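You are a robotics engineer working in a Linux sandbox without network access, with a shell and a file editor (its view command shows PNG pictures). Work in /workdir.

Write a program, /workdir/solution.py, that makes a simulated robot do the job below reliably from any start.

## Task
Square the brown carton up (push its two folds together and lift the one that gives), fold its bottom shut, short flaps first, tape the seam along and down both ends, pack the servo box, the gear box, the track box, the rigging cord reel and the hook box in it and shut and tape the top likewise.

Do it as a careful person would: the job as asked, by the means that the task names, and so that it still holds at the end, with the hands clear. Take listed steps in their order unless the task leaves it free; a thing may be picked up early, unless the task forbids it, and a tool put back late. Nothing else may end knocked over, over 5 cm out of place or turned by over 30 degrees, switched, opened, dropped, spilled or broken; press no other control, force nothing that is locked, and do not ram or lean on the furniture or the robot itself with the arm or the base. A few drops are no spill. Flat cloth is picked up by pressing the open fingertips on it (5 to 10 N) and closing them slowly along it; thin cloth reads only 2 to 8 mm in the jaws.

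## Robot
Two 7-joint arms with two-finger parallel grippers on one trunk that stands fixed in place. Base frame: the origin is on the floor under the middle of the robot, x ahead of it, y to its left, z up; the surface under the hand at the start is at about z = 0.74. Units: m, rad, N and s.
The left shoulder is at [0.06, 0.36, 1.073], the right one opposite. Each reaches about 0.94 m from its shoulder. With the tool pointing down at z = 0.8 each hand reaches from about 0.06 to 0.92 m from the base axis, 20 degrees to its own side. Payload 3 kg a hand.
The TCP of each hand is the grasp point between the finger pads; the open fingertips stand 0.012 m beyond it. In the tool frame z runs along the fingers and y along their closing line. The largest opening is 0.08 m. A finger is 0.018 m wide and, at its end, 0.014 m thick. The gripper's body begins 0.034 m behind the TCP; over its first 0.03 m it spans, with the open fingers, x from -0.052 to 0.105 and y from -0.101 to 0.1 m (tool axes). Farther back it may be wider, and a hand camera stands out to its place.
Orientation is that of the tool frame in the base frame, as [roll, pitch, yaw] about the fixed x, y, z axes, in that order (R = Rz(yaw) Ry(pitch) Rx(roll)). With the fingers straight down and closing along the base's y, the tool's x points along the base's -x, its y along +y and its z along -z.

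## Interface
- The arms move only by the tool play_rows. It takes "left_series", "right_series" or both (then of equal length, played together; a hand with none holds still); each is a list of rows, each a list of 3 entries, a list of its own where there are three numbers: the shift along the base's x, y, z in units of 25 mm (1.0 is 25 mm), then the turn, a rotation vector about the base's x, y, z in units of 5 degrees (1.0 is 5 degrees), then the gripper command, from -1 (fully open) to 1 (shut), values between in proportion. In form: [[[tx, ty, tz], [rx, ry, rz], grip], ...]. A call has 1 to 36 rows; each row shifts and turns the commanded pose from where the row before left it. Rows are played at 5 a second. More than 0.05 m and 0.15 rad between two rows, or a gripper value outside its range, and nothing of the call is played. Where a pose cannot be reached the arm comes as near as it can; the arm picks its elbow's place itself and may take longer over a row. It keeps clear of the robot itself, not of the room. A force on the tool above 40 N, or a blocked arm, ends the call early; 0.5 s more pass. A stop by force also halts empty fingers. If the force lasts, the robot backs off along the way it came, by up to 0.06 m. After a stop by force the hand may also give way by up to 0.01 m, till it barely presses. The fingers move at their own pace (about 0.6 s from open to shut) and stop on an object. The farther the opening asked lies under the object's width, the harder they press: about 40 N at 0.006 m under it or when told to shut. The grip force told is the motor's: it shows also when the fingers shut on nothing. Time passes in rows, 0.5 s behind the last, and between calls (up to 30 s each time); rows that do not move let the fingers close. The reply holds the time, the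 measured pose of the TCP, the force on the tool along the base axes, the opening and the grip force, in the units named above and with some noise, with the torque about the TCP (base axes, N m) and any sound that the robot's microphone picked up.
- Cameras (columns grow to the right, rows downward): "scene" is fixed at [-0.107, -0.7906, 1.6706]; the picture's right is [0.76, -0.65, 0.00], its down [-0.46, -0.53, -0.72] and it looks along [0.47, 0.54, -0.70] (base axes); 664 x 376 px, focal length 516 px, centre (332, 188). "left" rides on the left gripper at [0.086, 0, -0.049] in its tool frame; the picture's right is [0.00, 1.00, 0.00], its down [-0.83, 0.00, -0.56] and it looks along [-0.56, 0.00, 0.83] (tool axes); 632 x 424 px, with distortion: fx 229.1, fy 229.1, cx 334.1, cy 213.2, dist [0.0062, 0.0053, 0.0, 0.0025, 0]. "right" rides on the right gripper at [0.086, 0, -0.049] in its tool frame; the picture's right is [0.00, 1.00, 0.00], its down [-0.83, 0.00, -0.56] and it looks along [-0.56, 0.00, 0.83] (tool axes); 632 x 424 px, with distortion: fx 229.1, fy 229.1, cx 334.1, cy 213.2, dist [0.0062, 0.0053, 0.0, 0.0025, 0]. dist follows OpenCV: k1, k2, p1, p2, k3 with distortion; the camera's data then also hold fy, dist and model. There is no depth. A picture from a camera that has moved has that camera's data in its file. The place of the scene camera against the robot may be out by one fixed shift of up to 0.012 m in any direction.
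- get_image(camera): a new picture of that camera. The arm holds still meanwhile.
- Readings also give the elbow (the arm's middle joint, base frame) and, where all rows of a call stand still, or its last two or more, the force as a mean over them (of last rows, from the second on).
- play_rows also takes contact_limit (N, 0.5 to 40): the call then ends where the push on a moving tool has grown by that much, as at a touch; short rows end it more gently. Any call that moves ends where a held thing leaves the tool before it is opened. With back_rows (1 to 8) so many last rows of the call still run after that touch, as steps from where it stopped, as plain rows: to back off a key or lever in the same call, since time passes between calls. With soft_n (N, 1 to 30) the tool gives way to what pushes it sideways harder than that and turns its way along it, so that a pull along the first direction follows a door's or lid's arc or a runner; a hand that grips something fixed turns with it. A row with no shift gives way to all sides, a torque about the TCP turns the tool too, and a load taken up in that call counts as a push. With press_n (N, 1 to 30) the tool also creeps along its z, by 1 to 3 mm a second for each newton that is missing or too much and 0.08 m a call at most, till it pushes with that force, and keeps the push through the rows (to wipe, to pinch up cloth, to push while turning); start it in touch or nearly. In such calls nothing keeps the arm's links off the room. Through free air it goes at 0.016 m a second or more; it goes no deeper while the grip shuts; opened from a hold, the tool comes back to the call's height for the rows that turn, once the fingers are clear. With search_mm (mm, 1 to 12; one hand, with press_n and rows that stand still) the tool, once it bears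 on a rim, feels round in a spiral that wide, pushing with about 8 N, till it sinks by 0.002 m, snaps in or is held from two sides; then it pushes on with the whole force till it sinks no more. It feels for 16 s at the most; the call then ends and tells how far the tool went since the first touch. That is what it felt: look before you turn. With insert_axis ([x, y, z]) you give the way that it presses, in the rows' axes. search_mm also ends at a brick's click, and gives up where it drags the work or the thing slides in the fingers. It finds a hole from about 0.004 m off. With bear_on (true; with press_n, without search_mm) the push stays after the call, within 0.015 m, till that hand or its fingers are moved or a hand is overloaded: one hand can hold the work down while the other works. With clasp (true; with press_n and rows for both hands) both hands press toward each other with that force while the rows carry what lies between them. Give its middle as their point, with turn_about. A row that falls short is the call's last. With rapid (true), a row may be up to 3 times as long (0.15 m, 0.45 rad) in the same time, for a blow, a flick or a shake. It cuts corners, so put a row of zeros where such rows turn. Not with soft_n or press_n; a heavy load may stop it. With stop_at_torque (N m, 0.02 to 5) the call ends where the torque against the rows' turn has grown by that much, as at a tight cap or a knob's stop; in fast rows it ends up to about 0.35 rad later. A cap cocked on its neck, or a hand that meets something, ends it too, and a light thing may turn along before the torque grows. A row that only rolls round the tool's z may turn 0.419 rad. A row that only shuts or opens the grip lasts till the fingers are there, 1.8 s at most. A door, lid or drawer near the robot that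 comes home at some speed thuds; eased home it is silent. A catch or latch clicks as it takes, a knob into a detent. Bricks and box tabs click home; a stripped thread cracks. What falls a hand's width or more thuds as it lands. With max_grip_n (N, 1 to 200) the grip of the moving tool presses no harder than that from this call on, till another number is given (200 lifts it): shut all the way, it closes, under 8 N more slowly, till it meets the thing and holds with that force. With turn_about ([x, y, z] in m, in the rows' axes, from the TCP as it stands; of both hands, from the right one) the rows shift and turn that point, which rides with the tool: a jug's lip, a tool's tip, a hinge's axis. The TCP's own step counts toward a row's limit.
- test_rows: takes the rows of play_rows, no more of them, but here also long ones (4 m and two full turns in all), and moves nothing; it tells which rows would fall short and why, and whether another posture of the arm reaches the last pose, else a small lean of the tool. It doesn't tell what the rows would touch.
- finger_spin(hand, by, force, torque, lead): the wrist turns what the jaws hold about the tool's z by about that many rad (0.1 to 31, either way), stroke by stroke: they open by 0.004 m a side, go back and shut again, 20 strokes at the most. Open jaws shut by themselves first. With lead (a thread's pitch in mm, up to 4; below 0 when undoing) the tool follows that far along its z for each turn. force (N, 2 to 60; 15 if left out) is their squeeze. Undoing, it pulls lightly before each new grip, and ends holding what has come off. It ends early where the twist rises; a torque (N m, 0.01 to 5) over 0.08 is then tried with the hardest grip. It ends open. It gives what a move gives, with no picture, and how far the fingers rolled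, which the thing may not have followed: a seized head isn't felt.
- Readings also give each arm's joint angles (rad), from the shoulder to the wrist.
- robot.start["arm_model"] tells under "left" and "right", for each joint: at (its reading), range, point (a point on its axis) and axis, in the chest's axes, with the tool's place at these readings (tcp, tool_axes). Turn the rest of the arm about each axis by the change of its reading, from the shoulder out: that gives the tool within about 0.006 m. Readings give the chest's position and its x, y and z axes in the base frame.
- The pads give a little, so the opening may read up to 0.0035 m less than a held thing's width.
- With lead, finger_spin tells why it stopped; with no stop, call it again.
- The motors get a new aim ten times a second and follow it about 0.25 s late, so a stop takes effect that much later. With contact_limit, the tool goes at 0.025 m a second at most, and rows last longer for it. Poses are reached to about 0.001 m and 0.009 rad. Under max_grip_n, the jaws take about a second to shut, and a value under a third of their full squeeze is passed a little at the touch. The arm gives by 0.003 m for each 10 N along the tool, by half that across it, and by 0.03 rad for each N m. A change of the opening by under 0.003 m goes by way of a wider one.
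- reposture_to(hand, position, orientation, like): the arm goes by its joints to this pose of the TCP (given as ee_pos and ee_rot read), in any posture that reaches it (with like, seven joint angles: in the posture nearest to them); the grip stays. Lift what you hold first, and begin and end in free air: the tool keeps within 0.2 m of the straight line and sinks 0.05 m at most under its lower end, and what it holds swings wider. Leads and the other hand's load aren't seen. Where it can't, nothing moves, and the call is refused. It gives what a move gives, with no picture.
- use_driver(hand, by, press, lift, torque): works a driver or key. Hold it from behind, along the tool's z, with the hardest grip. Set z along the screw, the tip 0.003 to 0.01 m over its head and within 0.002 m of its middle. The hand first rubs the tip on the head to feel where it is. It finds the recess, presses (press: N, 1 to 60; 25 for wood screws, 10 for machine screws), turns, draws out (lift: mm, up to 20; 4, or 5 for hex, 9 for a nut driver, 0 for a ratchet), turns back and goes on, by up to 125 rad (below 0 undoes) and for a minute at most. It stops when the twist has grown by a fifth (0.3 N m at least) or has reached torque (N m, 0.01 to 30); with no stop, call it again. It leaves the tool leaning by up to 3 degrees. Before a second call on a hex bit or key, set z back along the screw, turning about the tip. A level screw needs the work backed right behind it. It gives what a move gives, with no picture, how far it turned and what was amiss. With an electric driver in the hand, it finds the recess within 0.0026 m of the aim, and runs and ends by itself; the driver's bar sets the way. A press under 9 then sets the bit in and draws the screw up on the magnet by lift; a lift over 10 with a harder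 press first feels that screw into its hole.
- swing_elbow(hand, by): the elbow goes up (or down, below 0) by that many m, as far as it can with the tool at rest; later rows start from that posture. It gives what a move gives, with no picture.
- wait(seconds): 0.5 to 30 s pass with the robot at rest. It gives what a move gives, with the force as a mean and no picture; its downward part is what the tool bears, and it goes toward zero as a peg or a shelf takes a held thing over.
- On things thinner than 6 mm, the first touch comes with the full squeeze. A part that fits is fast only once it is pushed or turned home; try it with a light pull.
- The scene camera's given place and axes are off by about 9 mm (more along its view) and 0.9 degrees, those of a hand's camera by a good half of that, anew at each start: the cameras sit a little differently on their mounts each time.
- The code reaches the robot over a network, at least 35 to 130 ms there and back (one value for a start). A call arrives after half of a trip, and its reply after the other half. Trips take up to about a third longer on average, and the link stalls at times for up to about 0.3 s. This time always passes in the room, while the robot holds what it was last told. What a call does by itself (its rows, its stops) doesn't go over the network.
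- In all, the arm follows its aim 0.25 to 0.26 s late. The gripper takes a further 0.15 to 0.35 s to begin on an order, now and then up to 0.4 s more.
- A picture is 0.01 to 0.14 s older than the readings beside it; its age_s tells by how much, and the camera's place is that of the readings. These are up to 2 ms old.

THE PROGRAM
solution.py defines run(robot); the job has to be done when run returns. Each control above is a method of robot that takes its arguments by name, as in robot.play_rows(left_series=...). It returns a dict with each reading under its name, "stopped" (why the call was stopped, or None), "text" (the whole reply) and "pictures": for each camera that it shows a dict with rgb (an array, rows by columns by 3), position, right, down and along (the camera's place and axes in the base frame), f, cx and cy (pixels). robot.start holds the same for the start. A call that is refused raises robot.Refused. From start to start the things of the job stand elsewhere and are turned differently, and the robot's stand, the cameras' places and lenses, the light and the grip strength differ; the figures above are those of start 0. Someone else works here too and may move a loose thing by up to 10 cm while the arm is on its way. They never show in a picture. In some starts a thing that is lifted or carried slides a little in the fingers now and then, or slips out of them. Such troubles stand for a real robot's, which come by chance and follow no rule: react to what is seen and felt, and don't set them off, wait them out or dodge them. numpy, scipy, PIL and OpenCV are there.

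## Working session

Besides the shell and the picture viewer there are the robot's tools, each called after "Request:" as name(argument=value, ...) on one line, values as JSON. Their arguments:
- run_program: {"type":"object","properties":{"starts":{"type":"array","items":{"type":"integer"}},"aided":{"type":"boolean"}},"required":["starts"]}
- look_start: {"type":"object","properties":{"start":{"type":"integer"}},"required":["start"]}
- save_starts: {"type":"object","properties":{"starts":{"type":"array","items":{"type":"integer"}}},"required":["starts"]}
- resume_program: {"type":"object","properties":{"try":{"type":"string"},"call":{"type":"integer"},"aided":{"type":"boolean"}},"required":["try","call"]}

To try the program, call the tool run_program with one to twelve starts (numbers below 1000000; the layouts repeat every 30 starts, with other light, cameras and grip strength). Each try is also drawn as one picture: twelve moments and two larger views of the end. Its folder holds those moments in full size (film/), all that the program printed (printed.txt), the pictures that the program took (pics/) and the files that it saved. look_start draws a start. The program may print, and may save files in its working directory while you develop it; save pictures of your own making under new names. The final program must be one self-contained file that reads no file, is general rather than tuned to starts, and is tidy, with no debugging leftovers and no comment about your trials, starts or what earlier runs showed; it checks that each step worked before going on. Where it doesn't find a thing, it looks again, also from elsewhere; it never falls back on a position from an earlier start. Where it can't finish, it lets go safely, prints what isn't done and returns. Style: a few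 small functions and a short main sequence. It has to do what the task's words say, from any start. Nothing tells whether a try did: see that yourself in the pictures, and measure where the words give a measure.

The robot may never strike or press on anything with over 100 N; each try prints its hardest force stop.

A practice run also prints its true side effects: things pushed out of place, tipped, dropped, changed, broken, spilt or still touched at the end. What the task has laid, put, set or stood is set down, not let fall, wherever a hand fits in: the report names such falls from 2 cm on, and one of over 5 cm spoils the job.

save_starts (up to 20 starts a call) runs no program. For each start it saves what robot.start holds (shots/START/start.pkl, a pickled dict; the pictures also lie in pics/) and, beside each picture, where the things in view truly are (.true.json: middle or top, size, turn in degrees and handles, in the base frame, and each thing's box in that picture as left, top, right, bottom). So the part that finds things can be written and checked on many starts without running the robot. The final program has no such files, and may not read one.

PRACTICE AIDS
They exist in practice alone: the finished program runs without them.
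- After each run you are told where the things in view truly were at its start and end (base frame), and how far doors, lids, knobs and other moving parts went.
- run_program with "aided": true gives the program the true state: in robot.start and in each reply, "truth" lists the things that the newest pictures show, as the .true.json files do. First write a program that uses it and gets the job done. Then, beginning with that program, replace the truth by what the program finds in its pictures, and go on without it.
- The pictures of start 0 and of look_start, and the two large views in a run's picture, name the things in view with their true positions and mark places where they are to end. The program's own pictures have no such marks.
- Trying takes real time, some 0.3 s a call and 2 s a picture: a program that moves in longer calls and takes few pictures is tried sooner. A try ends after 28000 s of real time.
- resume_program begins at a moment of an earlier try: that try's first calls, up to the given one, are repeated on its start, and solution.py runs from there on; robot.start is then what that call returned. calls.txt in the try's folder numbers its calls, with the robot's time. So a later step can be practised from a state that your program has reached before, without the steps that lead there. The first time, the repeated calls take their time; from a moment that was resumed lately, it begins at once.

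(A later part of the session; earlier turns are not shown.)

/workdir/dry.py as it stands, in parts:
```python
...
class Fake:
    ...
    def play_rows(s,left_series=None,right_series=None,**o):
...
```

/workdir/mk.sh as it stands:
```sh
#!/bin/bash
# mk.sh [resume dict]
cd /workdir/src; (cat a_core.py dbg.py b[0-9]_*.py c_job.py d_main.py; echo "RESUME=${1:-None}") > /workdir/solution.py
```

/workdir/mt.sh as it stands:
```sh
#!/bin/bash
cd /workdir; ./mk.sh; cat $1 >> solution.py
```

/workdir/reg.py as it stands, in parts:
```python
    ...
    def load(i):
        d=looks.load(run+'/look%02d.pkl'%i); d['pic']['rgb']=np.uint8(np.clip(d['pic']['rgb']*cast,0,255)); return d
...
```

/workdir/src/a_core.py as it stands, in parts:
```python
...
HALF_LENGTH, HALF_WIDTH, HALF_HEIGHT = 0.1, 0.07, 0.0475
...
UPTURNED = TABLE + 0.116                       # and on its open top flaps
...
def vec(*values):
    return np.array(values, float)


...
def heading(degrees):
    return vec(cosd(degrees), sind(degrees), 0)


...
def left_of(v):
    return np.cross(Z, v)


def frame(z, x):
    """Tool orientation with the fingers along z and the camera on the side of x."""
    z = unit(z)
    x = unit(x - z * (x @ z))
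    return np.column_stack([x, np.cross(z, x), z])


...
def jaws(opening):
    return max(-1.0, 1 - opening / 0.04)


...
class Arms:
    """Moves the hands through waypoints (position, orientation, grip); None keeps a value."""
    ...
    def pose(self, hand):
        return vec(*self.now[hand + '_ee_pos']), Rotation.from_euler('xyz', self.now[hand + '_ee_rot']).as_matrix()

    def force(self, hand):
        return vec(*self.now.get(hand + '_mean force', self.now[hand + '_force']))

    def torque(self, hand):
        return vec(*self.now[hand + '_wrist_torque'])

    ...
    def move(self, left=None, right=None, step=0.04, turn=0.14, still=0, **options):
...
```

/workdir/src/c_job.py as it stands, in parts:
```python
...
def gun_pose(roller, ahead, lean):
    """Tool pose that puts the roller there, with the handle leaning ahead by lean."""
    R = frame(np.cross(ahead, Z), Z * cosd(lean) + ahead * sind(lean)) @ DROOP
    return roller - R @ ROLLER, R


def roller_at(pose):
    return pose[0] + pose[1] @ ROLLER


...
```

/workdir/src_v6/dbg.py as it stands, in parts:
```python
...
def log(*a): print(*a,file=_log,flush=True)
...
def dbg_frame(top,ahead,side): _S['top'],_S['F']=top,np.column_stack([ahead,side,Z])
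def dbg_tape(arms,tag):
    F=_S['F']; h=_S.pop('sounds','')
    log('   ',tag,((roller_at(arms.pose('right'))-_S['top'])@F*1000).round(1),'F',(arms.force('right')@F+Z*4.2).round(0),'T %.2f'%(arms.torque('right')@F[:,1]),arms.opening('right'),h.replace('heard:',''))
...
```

```bash
cd /workdir && python3 - <<'EOF'
import cv2
a=cv2.imread('runs/069_start240/pics/241_right.png')[40:360,220:440]
import glob
F=sorted(glob.glob('runs/070_start240/film/*.png')); print(F)
cv2.imwrite('v/a.png',cv2.resize(a,None,fx=2,fy=2,interpolation=cv2.INTER_CUBIC))
EOF
cat > t_grip.py <<'EOF'
def run(robot):
    r=robot.play_rows(right_series=[[[0,0,0],[0,0,0],1]]*8,left_series=[[[0,0,0],[0,0,0],1]]*8)
    print('GRIP',r['left_finger_force'],r['right_finger_force'])
EOF
python3 - <<'EOF'
import pickle
d=pickle.load(open('/workdir/shots/3/start.pkl','rb')); print([k for k in d if k!='pictures'])
EOF
```

```text
['runs/070_start240/film/00_0s.png', 'runs/070_start240/film/01_26s.png', 'runs/070_start240/film/02_43s.png', 'runs/070_start240/film/03_68s.png', 'runs/070_start240/film/04_84s.png', 'runs/070_start240/film/05_113s.png', 'runs/070_start240/film/06_138s.png', 'runs/070_start240/film/07_193s.png', 'runs/070_start240/film/08_231s.png', 'runs/070_start240/film/09_294s.png', 'runs/070_start240/film/10_351s.png', 'runs/070_start240/film/11_411s.png']
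['stopped', 'text', 'time', 'left_ee_pos', 'left_ee_rot', 'left_force', 'left_wrist_torque', 'left_opening', 'left_finger_force', 'left_joint angles', 'left_elbow', 'right_ee_pos', 'right_ee_rot', 'right_force', 'right_wrist_torque', 'right_opening', 'right_finger_force', 'right_joint angles', 'right_elbow', 'chest position', 'chest axes', 'arm_model']
```

View /workdir/v/a.png

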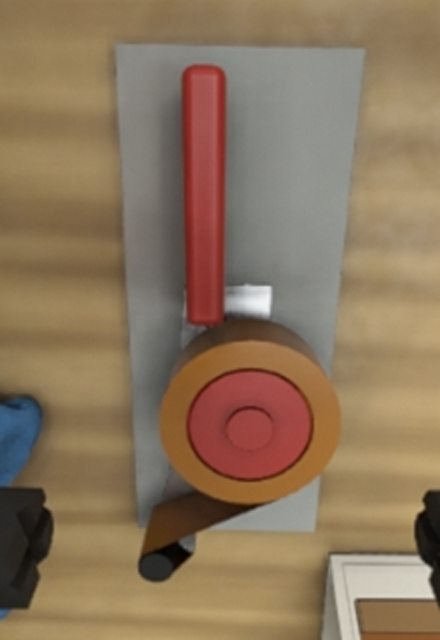

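```bash
cd /workdir && cat > t_lean.py <<'EOF'
def run(robot):
    arms=Arms(robot); arms.grip['right']=1; arms.grip['left']=-1
    c,u=vec(0.5083,-0.1233,UPTURNED),heading(34.6)
    top, ahead, side = c + Z * HALF_HEIGHT, -u, left_of(u)
    dbg_frame(top, ahead, side)
    def gun(along, up, lean): return gun_pose(top + ahead * along + Z * up, ahead, lean)
    def astride(up): return top + ahead * 0.072 + Z * (up + 0.013), frame(-Z - ahead * 0.14, ahead), jaws(0.056)
    aside = gun_pose(top - side * 0.22 + Z * 0.1, ahead, 50)
    arms.move([astride(0.1), astride(0.05)], [aside, gun_pose(top - side * 0.16 + u * 0.03 + Z * 0.07, ahead, 15)])
    arms.move([astride(-0.005)], step=0.005, still=2)
    arms.move(right=[gun(-0.135, 0.05, 5), gun(-0.135, -0.044, 5)], step=0.025, still=2)
    for lean in (24,18,12):
        arms.move(right=[gun(-0.14, -0.044, lean)], step=0.005,turn=.04, still=2)
        lever = np.cross(roller_at(arms.pose('right')) - arms.pose('right')[0], -ahead); free=arms.torque('right'); arms.heard=''
        dbg_tape(arms,'LEAN %d'%lean); log('      L',arms.force('left').round(1))
        for x in np.arange(-.128,-.104,.003):
            arms.move(right=[gun(x, -0.044, lean)], step=0.004, still=1)
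            f=(arms.torque('right') - free) @ lever / (lever @ lever)
            dbg_tape(arms,'  %.1f'%f)
            if arms.heard or f>5: break
        if arms.heard: break
        arms.move(right=[gun(-0.14, -0.044, lean)], step=0.005)
EOF
./mt.sh t_lean.py
```

```text
(no output)
```

Request:
resume_program(try="069_start240", call=122, aided=true)

```text
start 240: the program ran to its end; ended at 338 s after 36 calls; force stops 0; side effects: kit carton back bottom is still touched; kit carton front bottom is still touched; parcel gun is still touched; picture: runs/071_start240/film.png
truly, at the start (base frame, m): servo box middle [0.422, 0.191, 0.759], turned -87.0 degrees; brown carton inside top [0.384, -0.091, 0.813], turned -81.0 degrees; gear box middle [0.421, 0.091, 0.758], turned -96.0 degrees; track box middle [0.332, 0.184, 0.76], turned -94.0 degrees; rigging cord reel middle [0.33, 0.082, 0.76], turned 89.0 degrees; hook box middle [0.508, 0.125, 0.761], turned -85.0 degrees; brown carton back top flap middle [0.526, -0.21, 0.751], turned to 0.0 degrees (shut 90.0, open 0.0); leaflet middle [0.75, -0.175, 0.873], turned -90.0 degrees; brown carton right top flap middle [0.527, -0.24, 0.744], turned to -0.0 degrees (shut 90.0, open 0.0); brown carton back wall middle [0.446, -0.223, 0.751], turned to 178.0 degrees (shut 90.0, open 0.0); yellow duster middle [0.585, 0.359, 0.756]; brown carton right wall middle [0.451, -0.253, 0.744], turned to 2.0 degrees (shut 90.0, open 0.0); blue bench towel middle [0.445, 0.39, 0.756]; red tape gun middle [0.467, -0.464, 0.775], turned -1.0 degrees; brown carton back bottom flap middle [0.365, -0.236, 0.751], turned to 0.0 degrees (shut 90.0, open 0.0); brown carton front top flap middle [0.504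, -0.072, 0.742], turned to 0.0 degrees (shut 90.0, open 0.0)
truly, at the end (base frame, m): brown carton middle [0.467, -0.065, 0.856], turned -145.0 degrees; servo box middle [0.422, 0.191, 0.759], turned -87.0 degrees; brown carton inside top [0.508, -0.124, 0.896], turned -145.0 degrees; gear box middle [0.451, 0.093, 0.758], turned -97.0 degrees; track box middle [0.332, 0.184, 0.76], turned -94.0 degrees; rigging cord reel middle [0.33, 0.082, 0.76], turned 89.0 degrees; hook box middle [0.508, 0.125, 0.761], turned -85.0 degrees; brown carton right bottom flap middle [0.453, -0.162, 0.898], turned to 89.6 degrees (shut 90.0, open 0.0); brown carton right wall middle [0.424, -0.182, 0.856], turned to 89.6 degrees (shut 90.0, open 0.0); red tape gun middle [0.638, -0.03, 1.004], turned 26.0 degrees; brown carton back bottom flap middle [0.528, -0.154, 0.903], turned to 89.1 degrees (shut 90.0, open 0.0); brown carton front bottom flap middle [0.487, -0.094, 0.902], turned to 89.4 degrees (shut 90.0, open 0.0); brown carton back wall middle [0.548, -0.183, 0.856], turned to 90.4 degrees (shut 90.0, open 0.0); brown carton left bottom flap middle [0.562, -0.086, 0.898], turned to 89.6 degrees (shut 90.0, open 0.0); brown carton right top flap middle [0.424, -0.182, 0.779], turned to -0.0 degrees (shut 90.0, open 0.0); brown carton back top flap middle [0.548, -0.183, 0.775], turned to 0.4 degrees (shut 90.0, open 0.0)
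truly, parts that move: brown carton back top flap turns from 90 (shut) to 0 (open) degrees: 0 at the start, 0 to 0.6 on the way, 0.4 at the end; brown carton right top flap turns from 90 (shut) to 0 (open) degrees: -0 at the start, -0 to -0 on the way, -0 at the end; brown carton back wall turns from 90 (shut) to 0 (open) degrees: 178 at the start, 90.3 to 178 on the way, 90.4 at the end; brown carton right wall turns from 90 (shut) to 0 (open) degrees: 2 at the start, 2 to 89.7 on the way, 89.6 at the end; brown carton back bottom flap turns from 90 (shut) to 0 (open) degrees: 0 at the start, 0 to 89.1 on the way, 89.1 at the end; brown carton front top flap turns from 90 (shut) to 0 (open) degrees: 0 at the start, 0 to 0 on the way, 0 at the end; brown carton front bottom flap turns from 90 (shut) to 0 (open) degrees: 46.3 at the start, 46.3 to 89.4 on the way, 89.4 at the end; brown carton left bottom flap turns from 90 (shut) to 0 (open) degrees: 86.8 at the start, 86.8 to 89.6 on the way, 89.6 at the end
```

```bash
cd /workdir && ls && cat runs/071_start240/log.txt | tail -80; cat t_lean.py
```

```text
bx.py
dbg.py
drift.py
dry.py
dryjob.py
dshow.py
e1.py
e2.py
e3.py
e4.py
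e5.py
e5h.py
e6.py
ed.py
fin.py
final_v1.py
final_v2.py
fitik.py
fl.py
geo.py
gn.py
ik.py
lay.py
lay2.py
lib0.py
lib1.py
lm.py
looks.py
mk.sh
mont.py
mt.sh
off.py
p.sh
pics
pm.py
reg.py
runs
s1.py
s2.py
s3.py
scan.py
shots
sm.py
solution.py
sq.py
src
src_v1
src_v2
src_v3
src_v4
src_v5
src_v6
srch.py
start0
t.py
t1.py
t2.py
t3.py
t_240.py
t_close.py
t_cm.py
t_creep.py
t_draw.py
t_drift.py
t_ends.py
t_far.py
t_grip.py
t_hook.py
t_hook2.py
t_in.py
t_in2.py
t_in3.py
t_lean.py
t_long.py
t_park.py
t_reach.py
t_rip.py
t_tape.py
t_wall.py
t_wb.py
t_wb2.py
tg.py
tp.py
tq.py
tr.py
ts.py
tv.py
tw.py
tz.py
v
vc.py
vd.py
vd2.py
ver.py
vf.py
vg.py
vh.py
vis.py
vo.py
vt.py
vw.py
vx.py
    LEAN 24 [-139.3   -0.   -44.2] F [0. 0. 0.] T 0.19 0.0222 
      L [ 0.1 -0.   9.2]
      0.2 [-127.6    0.5  -43.9] F [-0.  0. -0.] T 0.17 0.0222 
      0.2 [-124.6    0.1  -43.9] F [-1. -0.  0.] T 0.16 0.0222 
      0.0 [-121.7    0.   -44.2] F [-1.  1.  1.] T 0.19 0.0222 
      2.0 [-121.2    1.1  -43.5] F [-3. -1.  2.] T -0.17 0.0222 
      3.4 [-120.2    1.1  -42.7] F [-5.  0.  0.] T -0.41 0.0222 
      4.2 [-118.5    1.1  -41.8] F [-5.  1.  1.] T -0.56 0.0217 
      4.3 [-115.6    1.2  -42. ] F [-6.  0. -0.] T -0.57 0.0224 
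      4.3 [-113.     1.3  -42.6] F [-5.  0.  2.] T -0.58 0.023 
      4.5 [-109.9    2.   -42.4] F [-6.  1.  2.] T -0.61 0.0235 
    LEAN 18 [-140.4    1.2  -44.3] F [-0.  0.  0.] T 0.14 0.0221 
      L [0.1 0.  8.6]
      -0.2 [-128.2    1.1  -44. ] F [-1. -0. -1.] T 0.18 0.0221 
      0.2 [-124.6    0.8  -43.6] F [-1.  1.  0.] T 0.11 0.0221 
      -0.2 [-121.4    0.8  -44.1] F [ 1. -0. -0.] T 0.18 0.0221 
      -0.2 [-118.7    1.3  -44. ] F [ 0. -1. -0.] T 0.17 0.0221 
      0.5 [-116.9    1.1  -43.6] F [-1.  1.  1.] T 0.04 0.0221 
      2.1 [-116.4    1.4  -43. ] F [-2.  1.  0.] T -0.23 0.0221 
      3.3 [-115.7    1.2  -42.5] F [-4.  0.  2.] T -0.46 0.0221 
      3.9 [-113.     1.7  -43.1] F [-5.  1.  1.] T -0.56 0.0224 
      3.9 [-109.7    1.5  -42.3] F [-5.  1.  1.] T -0.58 0.0225 
    LEAN 12 [-140.1    1.4  -44.2] F [-0. -0. -0.] T 0.17 0.0218 
      L [-0.3  0.1  8.8]
      0.3 [-127.8    1.5  -43.6] F [0. 0. 0.] T 0.12 0.0218 
      -0.1 [-125.     1.4  -44.2] F [ 0. -0. -0.] T 0.18 0.0218 
      0.3 [-121.3    1.6  -44.6] F [-0.  0.  1.] T 0.11 0.0218 
      0.2 [-118.4    1.7  -44.3] F [ 0. -1.  1.] T 0.13 0.0218 
      0.4 [-116.2    1.6  -43.8] F [1. 0. 0.] T 0.11 0.0218 
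      1.8 [-115.1    2.2  -44.2] F [-1. -1. -0.] T -0.17 0.0218 
      3.6 [-114.1    1.6  -44. ] F [-3.  0.  0.] T -0.49 0.0218 
      3.8 [-111.7    1.5  -43.7] F [-4. -1.  1.] T -0.52 0.0221 
      3.7 [-108.7    1.8  -44.4] F [-4. -1.  0.] T -0.52 0.0223 
def run(robot):
    arms=Arms(robot); arms.grip['right']=1; arms.grip['left']=-1
    c,u=vec(0.5083,-0.1233,UPTURNED),heading(34.6)
    top, ahead, side = c + Z * HALF_HEIGHT, -u, left_of(u)
    dbg_frame(top, ahead, side)
    def gun(along, up, lean): return gun_pose(top + ahead * along + Z * up, ahead, lean)
    def astride(up): return top + ahead * 0.072 + Z * (up + 0.013), frame(-Z - ahead * 0.14, ahead), jaws(0.056)
    aside = gun_pose(top - side * 0.22 + Z * 0.1, ahead, 50)
    arms.move([astride(0.1), astride(0.05)], [aside, gun_pose(top - side * 0.16 + u * 0.03 + Z * 0.07, ahead, 15)])
    arms.move([astride(-0.005)], step=0.005, still=2)
    arms.move(right=[gun(-0.135, 0.05, 5), gun(-0.135, -0.044, 5)], step=0.025, still=2)
    for lean in (24,18,12):
        arms.move(right=[gun(-0.14, -0.044, lean)], step=0.005,turn=.04, still=2)
        lever = np.cross(roller_at(arms.pose('right')) - arms.pose('right')[0], -ahead); free=arms.torque('right'); arms.heard=''
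        dbg_tape(arms,'LEAN %d'%lean); log('      L',arms.force('left').round(1))
        for x in np.arange(-.128,-.104,.003):
            arms.move(right=[gun(x, -0.044, lean)], step=0.004, still=1)
            f=(arms.torque('right') - free) @ lever / (lever @ lever)
            dbg_tape(arms,'  %.1f'%f)
            if arms.heard or f>5: break
        if arms.heard: break
        arms.move(right=[gun(-0.14, -0.044, lean)], step=0.005)
```

```bash
cd /workdir && cat final_v2.py | head -420
```

```text
"""Erects a carton, tapes its bottom, packs five goods in it and tapes its top."""
from collections import namedtuple
from contextlib import suppress
from itertools import combinations

import cv2
import numpy as np
from scipy.optimize import least_squares
from scipy.spatial.transform import Rotation

X, Y, Z = np.eye(3)
HANDS = ('left', 'right')
SHOULDER = {'left': (0.06, 0.36, 0), 'right': (0.06, -0.36, 0)}
PARKING = {'left': (0.57, 0.2, 1.12), 'right': (0.57, -0.45, 1.12)}
TIP = 0.012                                    # fingertips beyond the TCP
CAMERA = np.array([0.086, 0, -0.049])          # in the tool frame
DROOP = Rotation.from_euler('y', -20.5, degrees=True).as_matrix()   # the tool in the axes of the tape gun it holds
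ROLLER = np.array([-0.1805, -0.032, -0.001]) @ DROOP                # the gun's roller in the tool frame
TABLE = 0.74
BOARD = TABLE + 0.006
HALF_LENGTH, HALF_WIDTH, HALF_HEIGHT = 0.1, 0.07, 0.0475
UPRIGHT = TABLE + HALF_HEIGHT                  # height of the carton's middle on its bottom
UPTURNED = TABLE + 0.116                       # and on its open top flaps

COLOURS = {'red': (3, 14, 0.4), 'yellow': (43, 9, 0.65), 'green': (140, 25, 0.27), 'blue': (216, 13, 0.42),
           'purple': (283, 37, 0.3)}           # hue, its tolerance, least saturation

Thing = namedtuple('Thing', 'middle along')    # along is the level direction of its length
Carton = namedtuple('Carton', 'middle along state')
Good = namedtuple('Good', 'name colour size slot')

GOODS = (Good('servo box', 'blue', (0.062, 0.044, 0.026), (0.003, -0.031)),
         Good('gear box', 'red', (0.056, 0.05, 0.024), (0.004, 0.033)),
         Good('track box', 'green', (0.084, 0.036, 0.028), (0.052, 0)),
         Good('rigging cord reel', 'yellow', (0.044, 0.044, 0.028), (-0.048, 0.037)),
         Good('hook box', 'purple', (0.07, 0.034, 0.03), (-0.05, -0.026)))


class Trouble(Exception):
    """A step did not go as it should."""


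def require(condition, complaint):
    if not condition:
        raise Trouble(complaint)


# ---------------------------------------------------------------- geometry

def vec(*values):
    return np.array(values, float)


def unit(v):
    return v / np.linalg.norm(v)


def level(p, z=0):
    return vec(p[0], p[1], z)


def apart(p, q):
    return np.linalg.norm(level(p) - level(q))


def sind(degrees):
    return np.sin(np.radians(degrees))


def cosd(degrees):
    return np.cos(np.radians(degrees))


def rot(axis, degrees):
    return Rotation.from_rotvec(unit(axis) * np.radians(degrees)).as_matrix()


def heading(degrees):
    return vec(cosd(degrees), sind(degrees), 0)


def bearing(v):
    return np.degrees(np.arctan2(v[1], v[0]))


def left_of(v):
    return np.cross(Z, v)


def frame(z, x):
    """Tool orientation with the fingers along z and the camera on the side of x."""
    z = unit(z)
    x = unit(x - z * (x @ z))
    return np.column_stack([x, np.cross(z, x), z])


DOWN = frame(-Z, -X)


def jaws(opening):
    return max(-1.0, 1 - opening / 0.04)


def shifted(pose, by):
    return (pose[0] + by, *pose[1:])


def homeward(hand, p, reach):
    """The level shift that brings p within this reach of the hand's shoulder."""
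    way = level(SHOULDER[hand] - p)
    return unit(way) * max(0, np.linalg.norm(way) - reach)


# ---------------------------------------------------------------- motion

class Arms:
    """Moves the hands through waypoints (position, orientation, grip); None keeps a value."""

    def __init__(self, robot):
        self.robot, self.now, self.heard = robot, robot.start, ''
        self.grip = {h: jaws(self.opening(h)) for h in HANDS}
        self.aim, self.adrift = {}, set()
        self.aim_here(*HANDS)

    def aim_here(self, *hands):
        """Where the commanded pose is not known, the measured one stands in for it till the hand is next parked."""
        self.aim.update({h: self.pose(h) for h in hands})
        self.adrift.update(hands)

    def pose(self, hand):
        return vec(*self.now[hand + '_ee_pos']), Rotation.from_euler('xyz', self.now[hand + '_ee_rot']).as_matrix()

    def force(self, hand):
        return vec(*self.now.get(hand + '_mean force', self.now[hand + '_force']))

    def torque(self, hand):
        return vec(*self.now[hand + '_wrist_torque'])

    def opening(self, hand):
        return self.now[hand + '_opening']

    def clamping(self):
        """The force with which the hands press toward each other."""
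        return (self.force('left') - self.force('right')) @ unit(self.pose('left')[0] - self.pose('right')[0]) / 2

    def by(self, hand, shift):
        return (self.aim[hand][0] + shift,)

    def rows(self, ways, step, turn):
        series = {h: [] for h in ways}
        for i in range(max(map(len, ways.values()))):
            legs = {}
            for hand, way in ways.items():
                old = (*self.aim[hand], self.grip[hand])
                given = (*(way[i] if i < len(way) else ()), None, None, None)
                p, R, self.grip[hand] = (o if g is None else g for o, g in zip(old, given))
                legs[hand] = p - old[0], Rotation.from_matrix(R @ old[1].T).as_rotvec()
                self.aim[hand] = p, R
            count = int(max(max(np.linalg.norm(s) / step, np.linalg.norm(t) / turn) for s, t in legs.values())) + 1
            for hand, (s, t) in legs.items():
                row = [(s / count / 0.025).tolist(), (np.degrees(t) / count / 5).tolist(), float(self.grip[hand])]
                series[hand] += [row] * count
        return series

    def move(self, left=None, right=None, step=0.04, turn=0.14, still=0, **options):
        ways = {h: way + [()] * still for h, way in zip(HANDS, (left, right)) if way}
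        series = self.rows(ways, step, turn)
        for i in range(0, len(series[next(iter(ways))]), 36):
            self.now = self.robot.play_rows(**{h + '_series': s[i:i + 36] for h, s in series.items()}, **options)
            self.heard += ''.join(line for line in self.now['text'].splitlines() if line.startswith('heard'))
            if self.now['stopped']:
                break
        short = [h for h in ways if np.linalg.norm(self.pose(h)[0] - self.aim[h][0]) > 0.02]
        if short or self.now['stopped'] or 'press_n' in options:
            self.aim_here(*ways)
        require(not self.now['stopped'], self.now['stopped'])
        require(not short or 'press_n' in options, 'a hand fell short')

    def one(self, hand, way, **options):
        self.move(**{hand: way}, **options)

    def pairs(self, way, **options):
        left, right = zip(*way)
        self.move(list(left), list(right), **options)

    def squeeze(self, hand, grip, force=200):
        self.one(hand, [(None, None, grip)], still=4, max_grip_n=force)

    def spread(self, distance):
        away = unit(level(self.aim['left'][0] - self.aim['right'][0])) * distance
        self.move([self.by('left', away)], [self.by('right', -away)], step=0.01)

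    def wait(self, seconds):
        self.now = self.robot.wait(seconds=seconds)

    def park(self, *hands):
        """Up as straight as the arm reaches, then out to the hand's own side; by its joints if it falls short up there."""
        above = {h: level(self.aim[h][0], max(self.aim[h][0][2], 1.06)) for h in hands or HANDS}
        try:
            self.move(**{h: [(p + homeward(h, p, 0.75),), (vec(*PARKING[h]), DOWN)] for h, p in above.items()})
        except Trouble:
            if self.now['stopped'] or min(self.pose(h)[0][2] for h in above) < 1:
                raise
        for hand in above:
            self.set_elbow(hand, 0.1)

    def retreat(self):
        """After a mishap: frees what is clamped between the hands and parks them."""
        self.wait(0.5)
        self.aim_here(*HANDS)
        if self.clamping() > 3:
            self.spread(0.025)
        self.park()

    def set_elbow(self, hand, swivel):
        """Gives the parked arm a known posture and aim; a greater swivel keeps the elbow up as the hand reaches across."""
        if hand in self.adrift or abs(self.now[hand + '_joint angles'][0] - swivel) > 0.15:
            self.now = self.robot.reposture_to(hand=hand, position=list(PARKING[hand]), orientation=[np.pi, 0, np.pi],
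                                               like=[swivel, -0.05, 0.3 - swivel, 2.05, 0, 1.15, 0.3])
            self.aim[hand] = vec(*PARKING[hand]), DOWN
            self.adrift.discard(hand)


# ---------------------------------------------------------------- pictures

View = namedtuple('View', 'rgb position axes lens dist')


def view_of(picture, error):
    """The picture with its camera shifted and turned by error, in the camera's own axes."""
    axes = np.column_stack([picture[k] for k in ('right', 'down', 'along')])
    lens = np.array([[picture['f'], 0, picture['cx']], [0, picture['fy'], picture['cy']], [0, 0, 1]])
    return View(picture['rgb'], picture['position'] + axes @ error[:3],
                axes @ Rotation.from_rotvec(error[3:]).as_matrix(), lens, vec(*picture['dist']))


def pixels(view, points):
    x, y, z = np.moveaxis((points - view.position) @ view.axes, -1, 0)
    x, y = (np.clip(v / np.maximum(z, 1e-3), -3, 3) for v in (x, y))
    k1, k2, p1, p2, k3 = view.dist
    r2 = x * x + y * y
    k = 1 + r2 * (k1 + r2 * (k2 + r2 * k3))
    x, y = x * k + 2 * p1 * x * y + p2 * (r2 + 2 * x * x), y * k + 2 * p2 * x * y + p1 * (r2 + 2 * y * y)
    return np.stack([x, y, np.ones_like(x)], -1) @ view.lens[:2].T


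def rays(view, places):
    flat = cv2.undistortPoints(np.float64(places).reshape(-1, 1, 2), view.lens, view.dist)[:, 0]
    return np.column_stack([flat, np.ones(len(flat))]) @ view.axes.T


def colours(view, points):
    """What the picture shows at a two-dimensional array of points."""
    return cv2.remap(view.rgb, np.float32(pixels(view, points)), None, cv2.INTER_LINEAR, borderMode=cv2.BORDER_REPLICATE)


def grid(middle, along, reach, pitch):
    """A level square of points; its rows run along, its columns to the left."""
    ticks = np.arange(-round(reach / pitch), round(reach / pitch) + 1) * pitch
    return middle + ticks[:, None, None] * along + ticks[:, None] * left_of(along)


def on_level(view, places, z):
    ways = rays(view, places)
    return view.position + ways * (z - view.position[2]) / ways[:, 2:]


def in_sight(view, points):
    """Whether the points lie in the picture, clear of the fingers at its lower edge."""
    x, y = np.moveaxis(pixels(view, points) / view.rgb.shape[1::-1], -1, 0)
    return (x > 0.01) & (x < 0.99) & (y > 0.01) & (y < 0.99) & ((y < 0.67) | (np.abs(x - 0.52) < 0.15))


def peak(scores):
    """Row and column of the highest score, between the cells."""
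    at = np.unravel_index(np.argmax(scores[1:-1, 1:-1]), np.subtract(scores.shape, 2))
    around = scores[at[0]:at[0] + 3, at[1]:at[1] + 3]
    return vec(*(i + 1 + (c - a) / (4 * b - 2 * a - 2 * c + 1e-9) for i, (a, b, c) in zip(at, (around[:, 1], around[1]))))


def matches(a, b, ground, half, search):
    """Pixels in two views that show the same patches of the table; half and search are in cells of ground."""
    grey_a, grey_b = (cv2.cvtColor(colours(v, ground), cv2.COLOR_RGB2GRAY) for v in (a, b))
    edge = half + search
    both = cv2.erode(np.uint8(in_sight(a, ground) & in_sight(b, ground)), np.ones((2 * edge, 2 * edge)), borderValue=0)
    corners = cv2.goodFeaturesToTrack(grey_a, 600, 0.003, 9, mask=both, blockSize=7)
    found = []
    for j, i in [] if corners is None else np.int32(corners[:, 0]):
        scores = cv2.matchTemplate(grey_b[i - edge:i + edge + 1, j - edge:j + edge + 1],
                                   grey_a[i - half:i + half + 1, j - half:j + half + 1], cv2.TM_CCOEFF_NORMED)
        if scores.max() > 0.85 and np.ptp(np.argwhere(scores > scores.max() - 0.06), axis=0).max() < 5:
            found.append((ground[i, j], ground[i, j] + level(peak(scores) - search) * 0.001))
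    found = np.reshape(found, (-1, 2, 3))
    return pixels(a, found[:, 0]), pixels(b, found[:, 1])


def colour_gains(pictures):
    """The gains that take out a camera's colour cast, by the table's wood."""
    r, g, b = np.log(np.concatenate([cv2.blur(picture['rgb'], (4, 4)).reshape(-1, 3) for picture in pictures]) + 4.0).T
    wood = (r - b > 0.15) & (np.abs(g - b - 0.45) < 0.35) & (r - g < 0.45) & (g > np.log(70)) & (r < np.log(252))
    require(wood.mean() > 0.05, 'too little of the table shows to set the colours by')
    return np.exp([0.19 - np.median((r - g)[wood]), 0, np.median((g - b)[wood]) - 0.325])


def mount_error(pictures, target):
    """How the camera sits on its mount: the error that makes its views of the table agree."""

    def misses(error):
        out = [error / vec(4, 4, 7, 7, 7, 7) * 0.4]
        for a, b, places_a, places_b in pairs:
            if len(places_a):
                a, b = view_of(a, error), view_of(b, error)
                gap = on_level(a, places_a, TABLE) - on_level(b, places_b, TABLE)
                parallax = rays(a, places_a) / rays(a, places_a)[:, 2:] - rays(b, places_b) / rays(b, places_b)[:, 2:]
                size = np.linalg.norm(parallax, axis=1)
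                out += [np.cross(gap, parallax)[:, 2] / size, np.sum(gap * parallax, 1) / size / np.hypot(1, 4 * size)]
        return np.concatenate(out) * 1000

    ground, error = grid(level(target, TABLE), X, 0.33, 0.001), np.zeros(6)
    for half, search, scale in ((12, 20, 1.5), (9, 7, 0.5), (9, 5, 0.3)):
        pairs = [(a, b, *matches(view_of(a, error), view_of(b, error), ground, half, search))
                 for a, b in combinations(pictures, 2)]
        error = least_squares(misses, error, loss='cauchy', f_scale=scale, x_scale=0.005).x
    require(np.sum(np.abs(misses(error)) < 0.6) > 150, 'too little of the table shows to set the camera by')
    return error


# ---------------------------------------------------------------- finding things in a picture

def mirrored(edges, *mirrors):
    edges = np.array(edges)
    for mirror in mirrors or (X, Y):
        edges = np.concatenate([edges, edges[:, ::-1] * (1 - 2 * mirror)])
    return edges


def polygon(corners):
    return list(zip(corners, corners[1:]))


# The edges that show from above, as (along, across, up) from a thing's middle, with the thing to their left.
LONG_RIM = (0.098, 0.0725, 0.116), (0, 0.0725, 0.116)
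LONG_CREASE = (0.098, 0.0725, 0.0475), (0, 0.0725, 0.0475)
CARTON = {
    'flat': mirrored(polygon([(0.0995, 0, 0.006), (0.0995, 0.115, 0.007), (-0.2395, 0.115, 0.009), (-0.2395, 0, 0.006)])
                     + [((-0.0345, 0.114, 0.012), (-0.0345, 0.049, 0.012)), ((-0.0405, 0.049, 0.012), (-0.0405, 0.114, 0.012))], Y),
    'tube': mirrored(polygon([(0.0995, 0, 0.146), (0.0995, 0.116, 0.146), (0, 0.116, 0.146)])),
    'open': mirrored([LONG_RIM, ((0.1025, 0, 0.1125), (0.1025, 0.066, 0.1125))]),
    'half': mirrored([LONG_RIM, ((0.098, 0.0715, 0.05), (0.098, 0.0715, 0.116)), ((0.1015, 0, 0.044), (0.1015, 0.064, 0.044)),
                      ((0.0325, 0.064, 0.053), (0.0325, 0, 0.053))]),
    'roof': mirrored([LONG_CREASE, ((0.098, 0.024, 0.093), (0.098, 0.07, 0.049)), ((0.031, 0.015, 0.047), (0.031, 0, 0.047))]),
    'taped': mirrored([LONG_CREASE, ((0.1, 0, 0.0475), (0.1, 0.068, 0.0475))])}
LEAFLET = mirrored(polygon([(0.05, 0.21, 0.087), (0, 0.21, 0), (0, 0, 0)]), Y)
GUN = np.array(polygon([vec(0.035, 0.009, 0.029) + heading(a) * 0.038 for a in range(0, 361, 30)])
               + polygon([(-0.046, -0.004, 0.008), (-0.159, -0.004, 0.008), (-0.159, -0.028, 0.008), (-0.046, -0.028, 0.008)]))


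def hsv(rgb):
    return cv2.split(cv2.cvtColor(cv2.GaussianBlur(np.float32(rgb) / 255, (0, 0), 1), cv2.COLOR_RGB2HSV))


def colour_mask(rgb, colour):
    hue, saturation, value = hsv(rgb)
    if colour == 'white':
        return (saturation < 0.3) & (value > 0.7 * np.percentile(value[saturation < 0.3], 97))
    middle, width, least = COLOURS[colour]
    glaring = np.maximum(1, value / 0.45)
    return (np.abs((hue - middle + 180) % 360 - 180) < width) & (saturation * glaring > least) & (value > 0.07)


def card_mask(rgb):
    """Card is a slightly redder brown than the table's wood."""
    r, g, b = cv2.split(np.log(cv2.GaussianBlur(np.float32(rgb), (0, 0), 1.3) + 4))
    redness, brown = r - g - 0.4 * (g - b), (r - b > 0.33) & (r - g > 0.1)
    redness -= np.percentile(redness[brown & (g - b < 0.7)], 30)
    return brown * np.clip(redness / 0.022 - 0.35, 0, 1) * (redness < 0.3)


def edge_steps(view, outline, poses, spread, samples):
    """The step in colour and that in the mask across each short piece of the outline, in each pose (x, y, z, bearing)."""
    marks = []
    for a, b in outline:
        pieces = max(1, round(np.linalg.norm(b - a) / 0.035))
        line = a + (b - a) * (np.arange(pieces * samples)[:, None] + 0.5) / (pieces * samples)
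        inward = unit(left_of(b - a)) if apart(a, b) else -X * np.sign(a[0])
        marks += np.split(line[:, None] + np.outer((spread, -spread), inward), pieces)
    turns = Rotation.from_euler('z', -poses[:, 3:], degrees=True).as_matrix()
    seen = colours(view, poses[:, None, :3] + np.reshape(marks, (-1, 3)) @ turns).reshape(len(poses), -1, samples, 2, 4)
    steps = (seen[..., 0, :] - seen[..., 1, :]).mean(2)
    return np.log1p(np.linalg.norm(steps[..., :3] * (1, 3, 2), axis=-1) / 3), steps[..., 3]


def fit_outline(view, mask, outline, guess):
    """The best place for the outline near the guess, and how well it shows there (0 to 2)."""
    pose = vec(*guess.middle, bearing(guess.along))
    layers = np.dstack([cv2.cvtColor(np.float32(view.rgb) / 255, cv2.COLOR_RGB2Lab), np.float32(mask)])
    view = view._replace(rgb=cv2.GaussianBlur(layers, (0, 0), 1))
    for step, count, spread, samples, weight in ((0.005, 26, 0.005, 2, 5), (0.001, 6, 0.0025, 6, 1), (0.0003, 4, 0.002, 10, 0)):
        ticks = np.arange(-count, count + 1) * step
        shifts = np.array([(x, y, 0, 0) for x in ticks for y in ticks])
        tried = [pose + shifts + (0, 0, 0, turn) for turn in ticks * 700 if abs(turn) < 46]
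        scores = [np.dot((1, weight), np.mean(edge_steps(view, outline, p, spread, samples), -1)) for p in tried]
        pose = np.concatenate(tried)[np.argmax(scores)]
    colour, masked = edge_steps(view, outline, pose[None], 0.004, 10)
    return Thing(pose[:3], heading(pose[3])), masked.mean() + np.mean((colour > 1.2) | (masked > 0.4))


def find_outline(view, colour, outline, guess):
    thing, score = fit_outline(view, colour_mask(view.rgb, colour), outline, guess)
    return thing if score > 1.2 else None


def taped_share(view, carton):
    """How much of the seam is covered by tape, which is a stronger colour than the card beside it or else glares."""
    points = grid(carton.middle + Z * HALF_HEIGHT, carton.along, 0.09, 0.005)
    _, saturation, value = hsv(colours(view, points))
    seam, beside = [16, 17, 19, 20], [7, 11, 25, 29]
    stronger, brighter = (layer[:, seam].min(1) / layer[:, beside].mean(1) for layer in (saturation, value))
    lit = value[:, beside[::3]].mean(1) > 0.6 * np.percentile(view.rgb.max(2), 85) / 255
    return np.mean(lit & (((stronger > 1.15) & (brighter > 0.6)) | (brighter > 1.12)))
```

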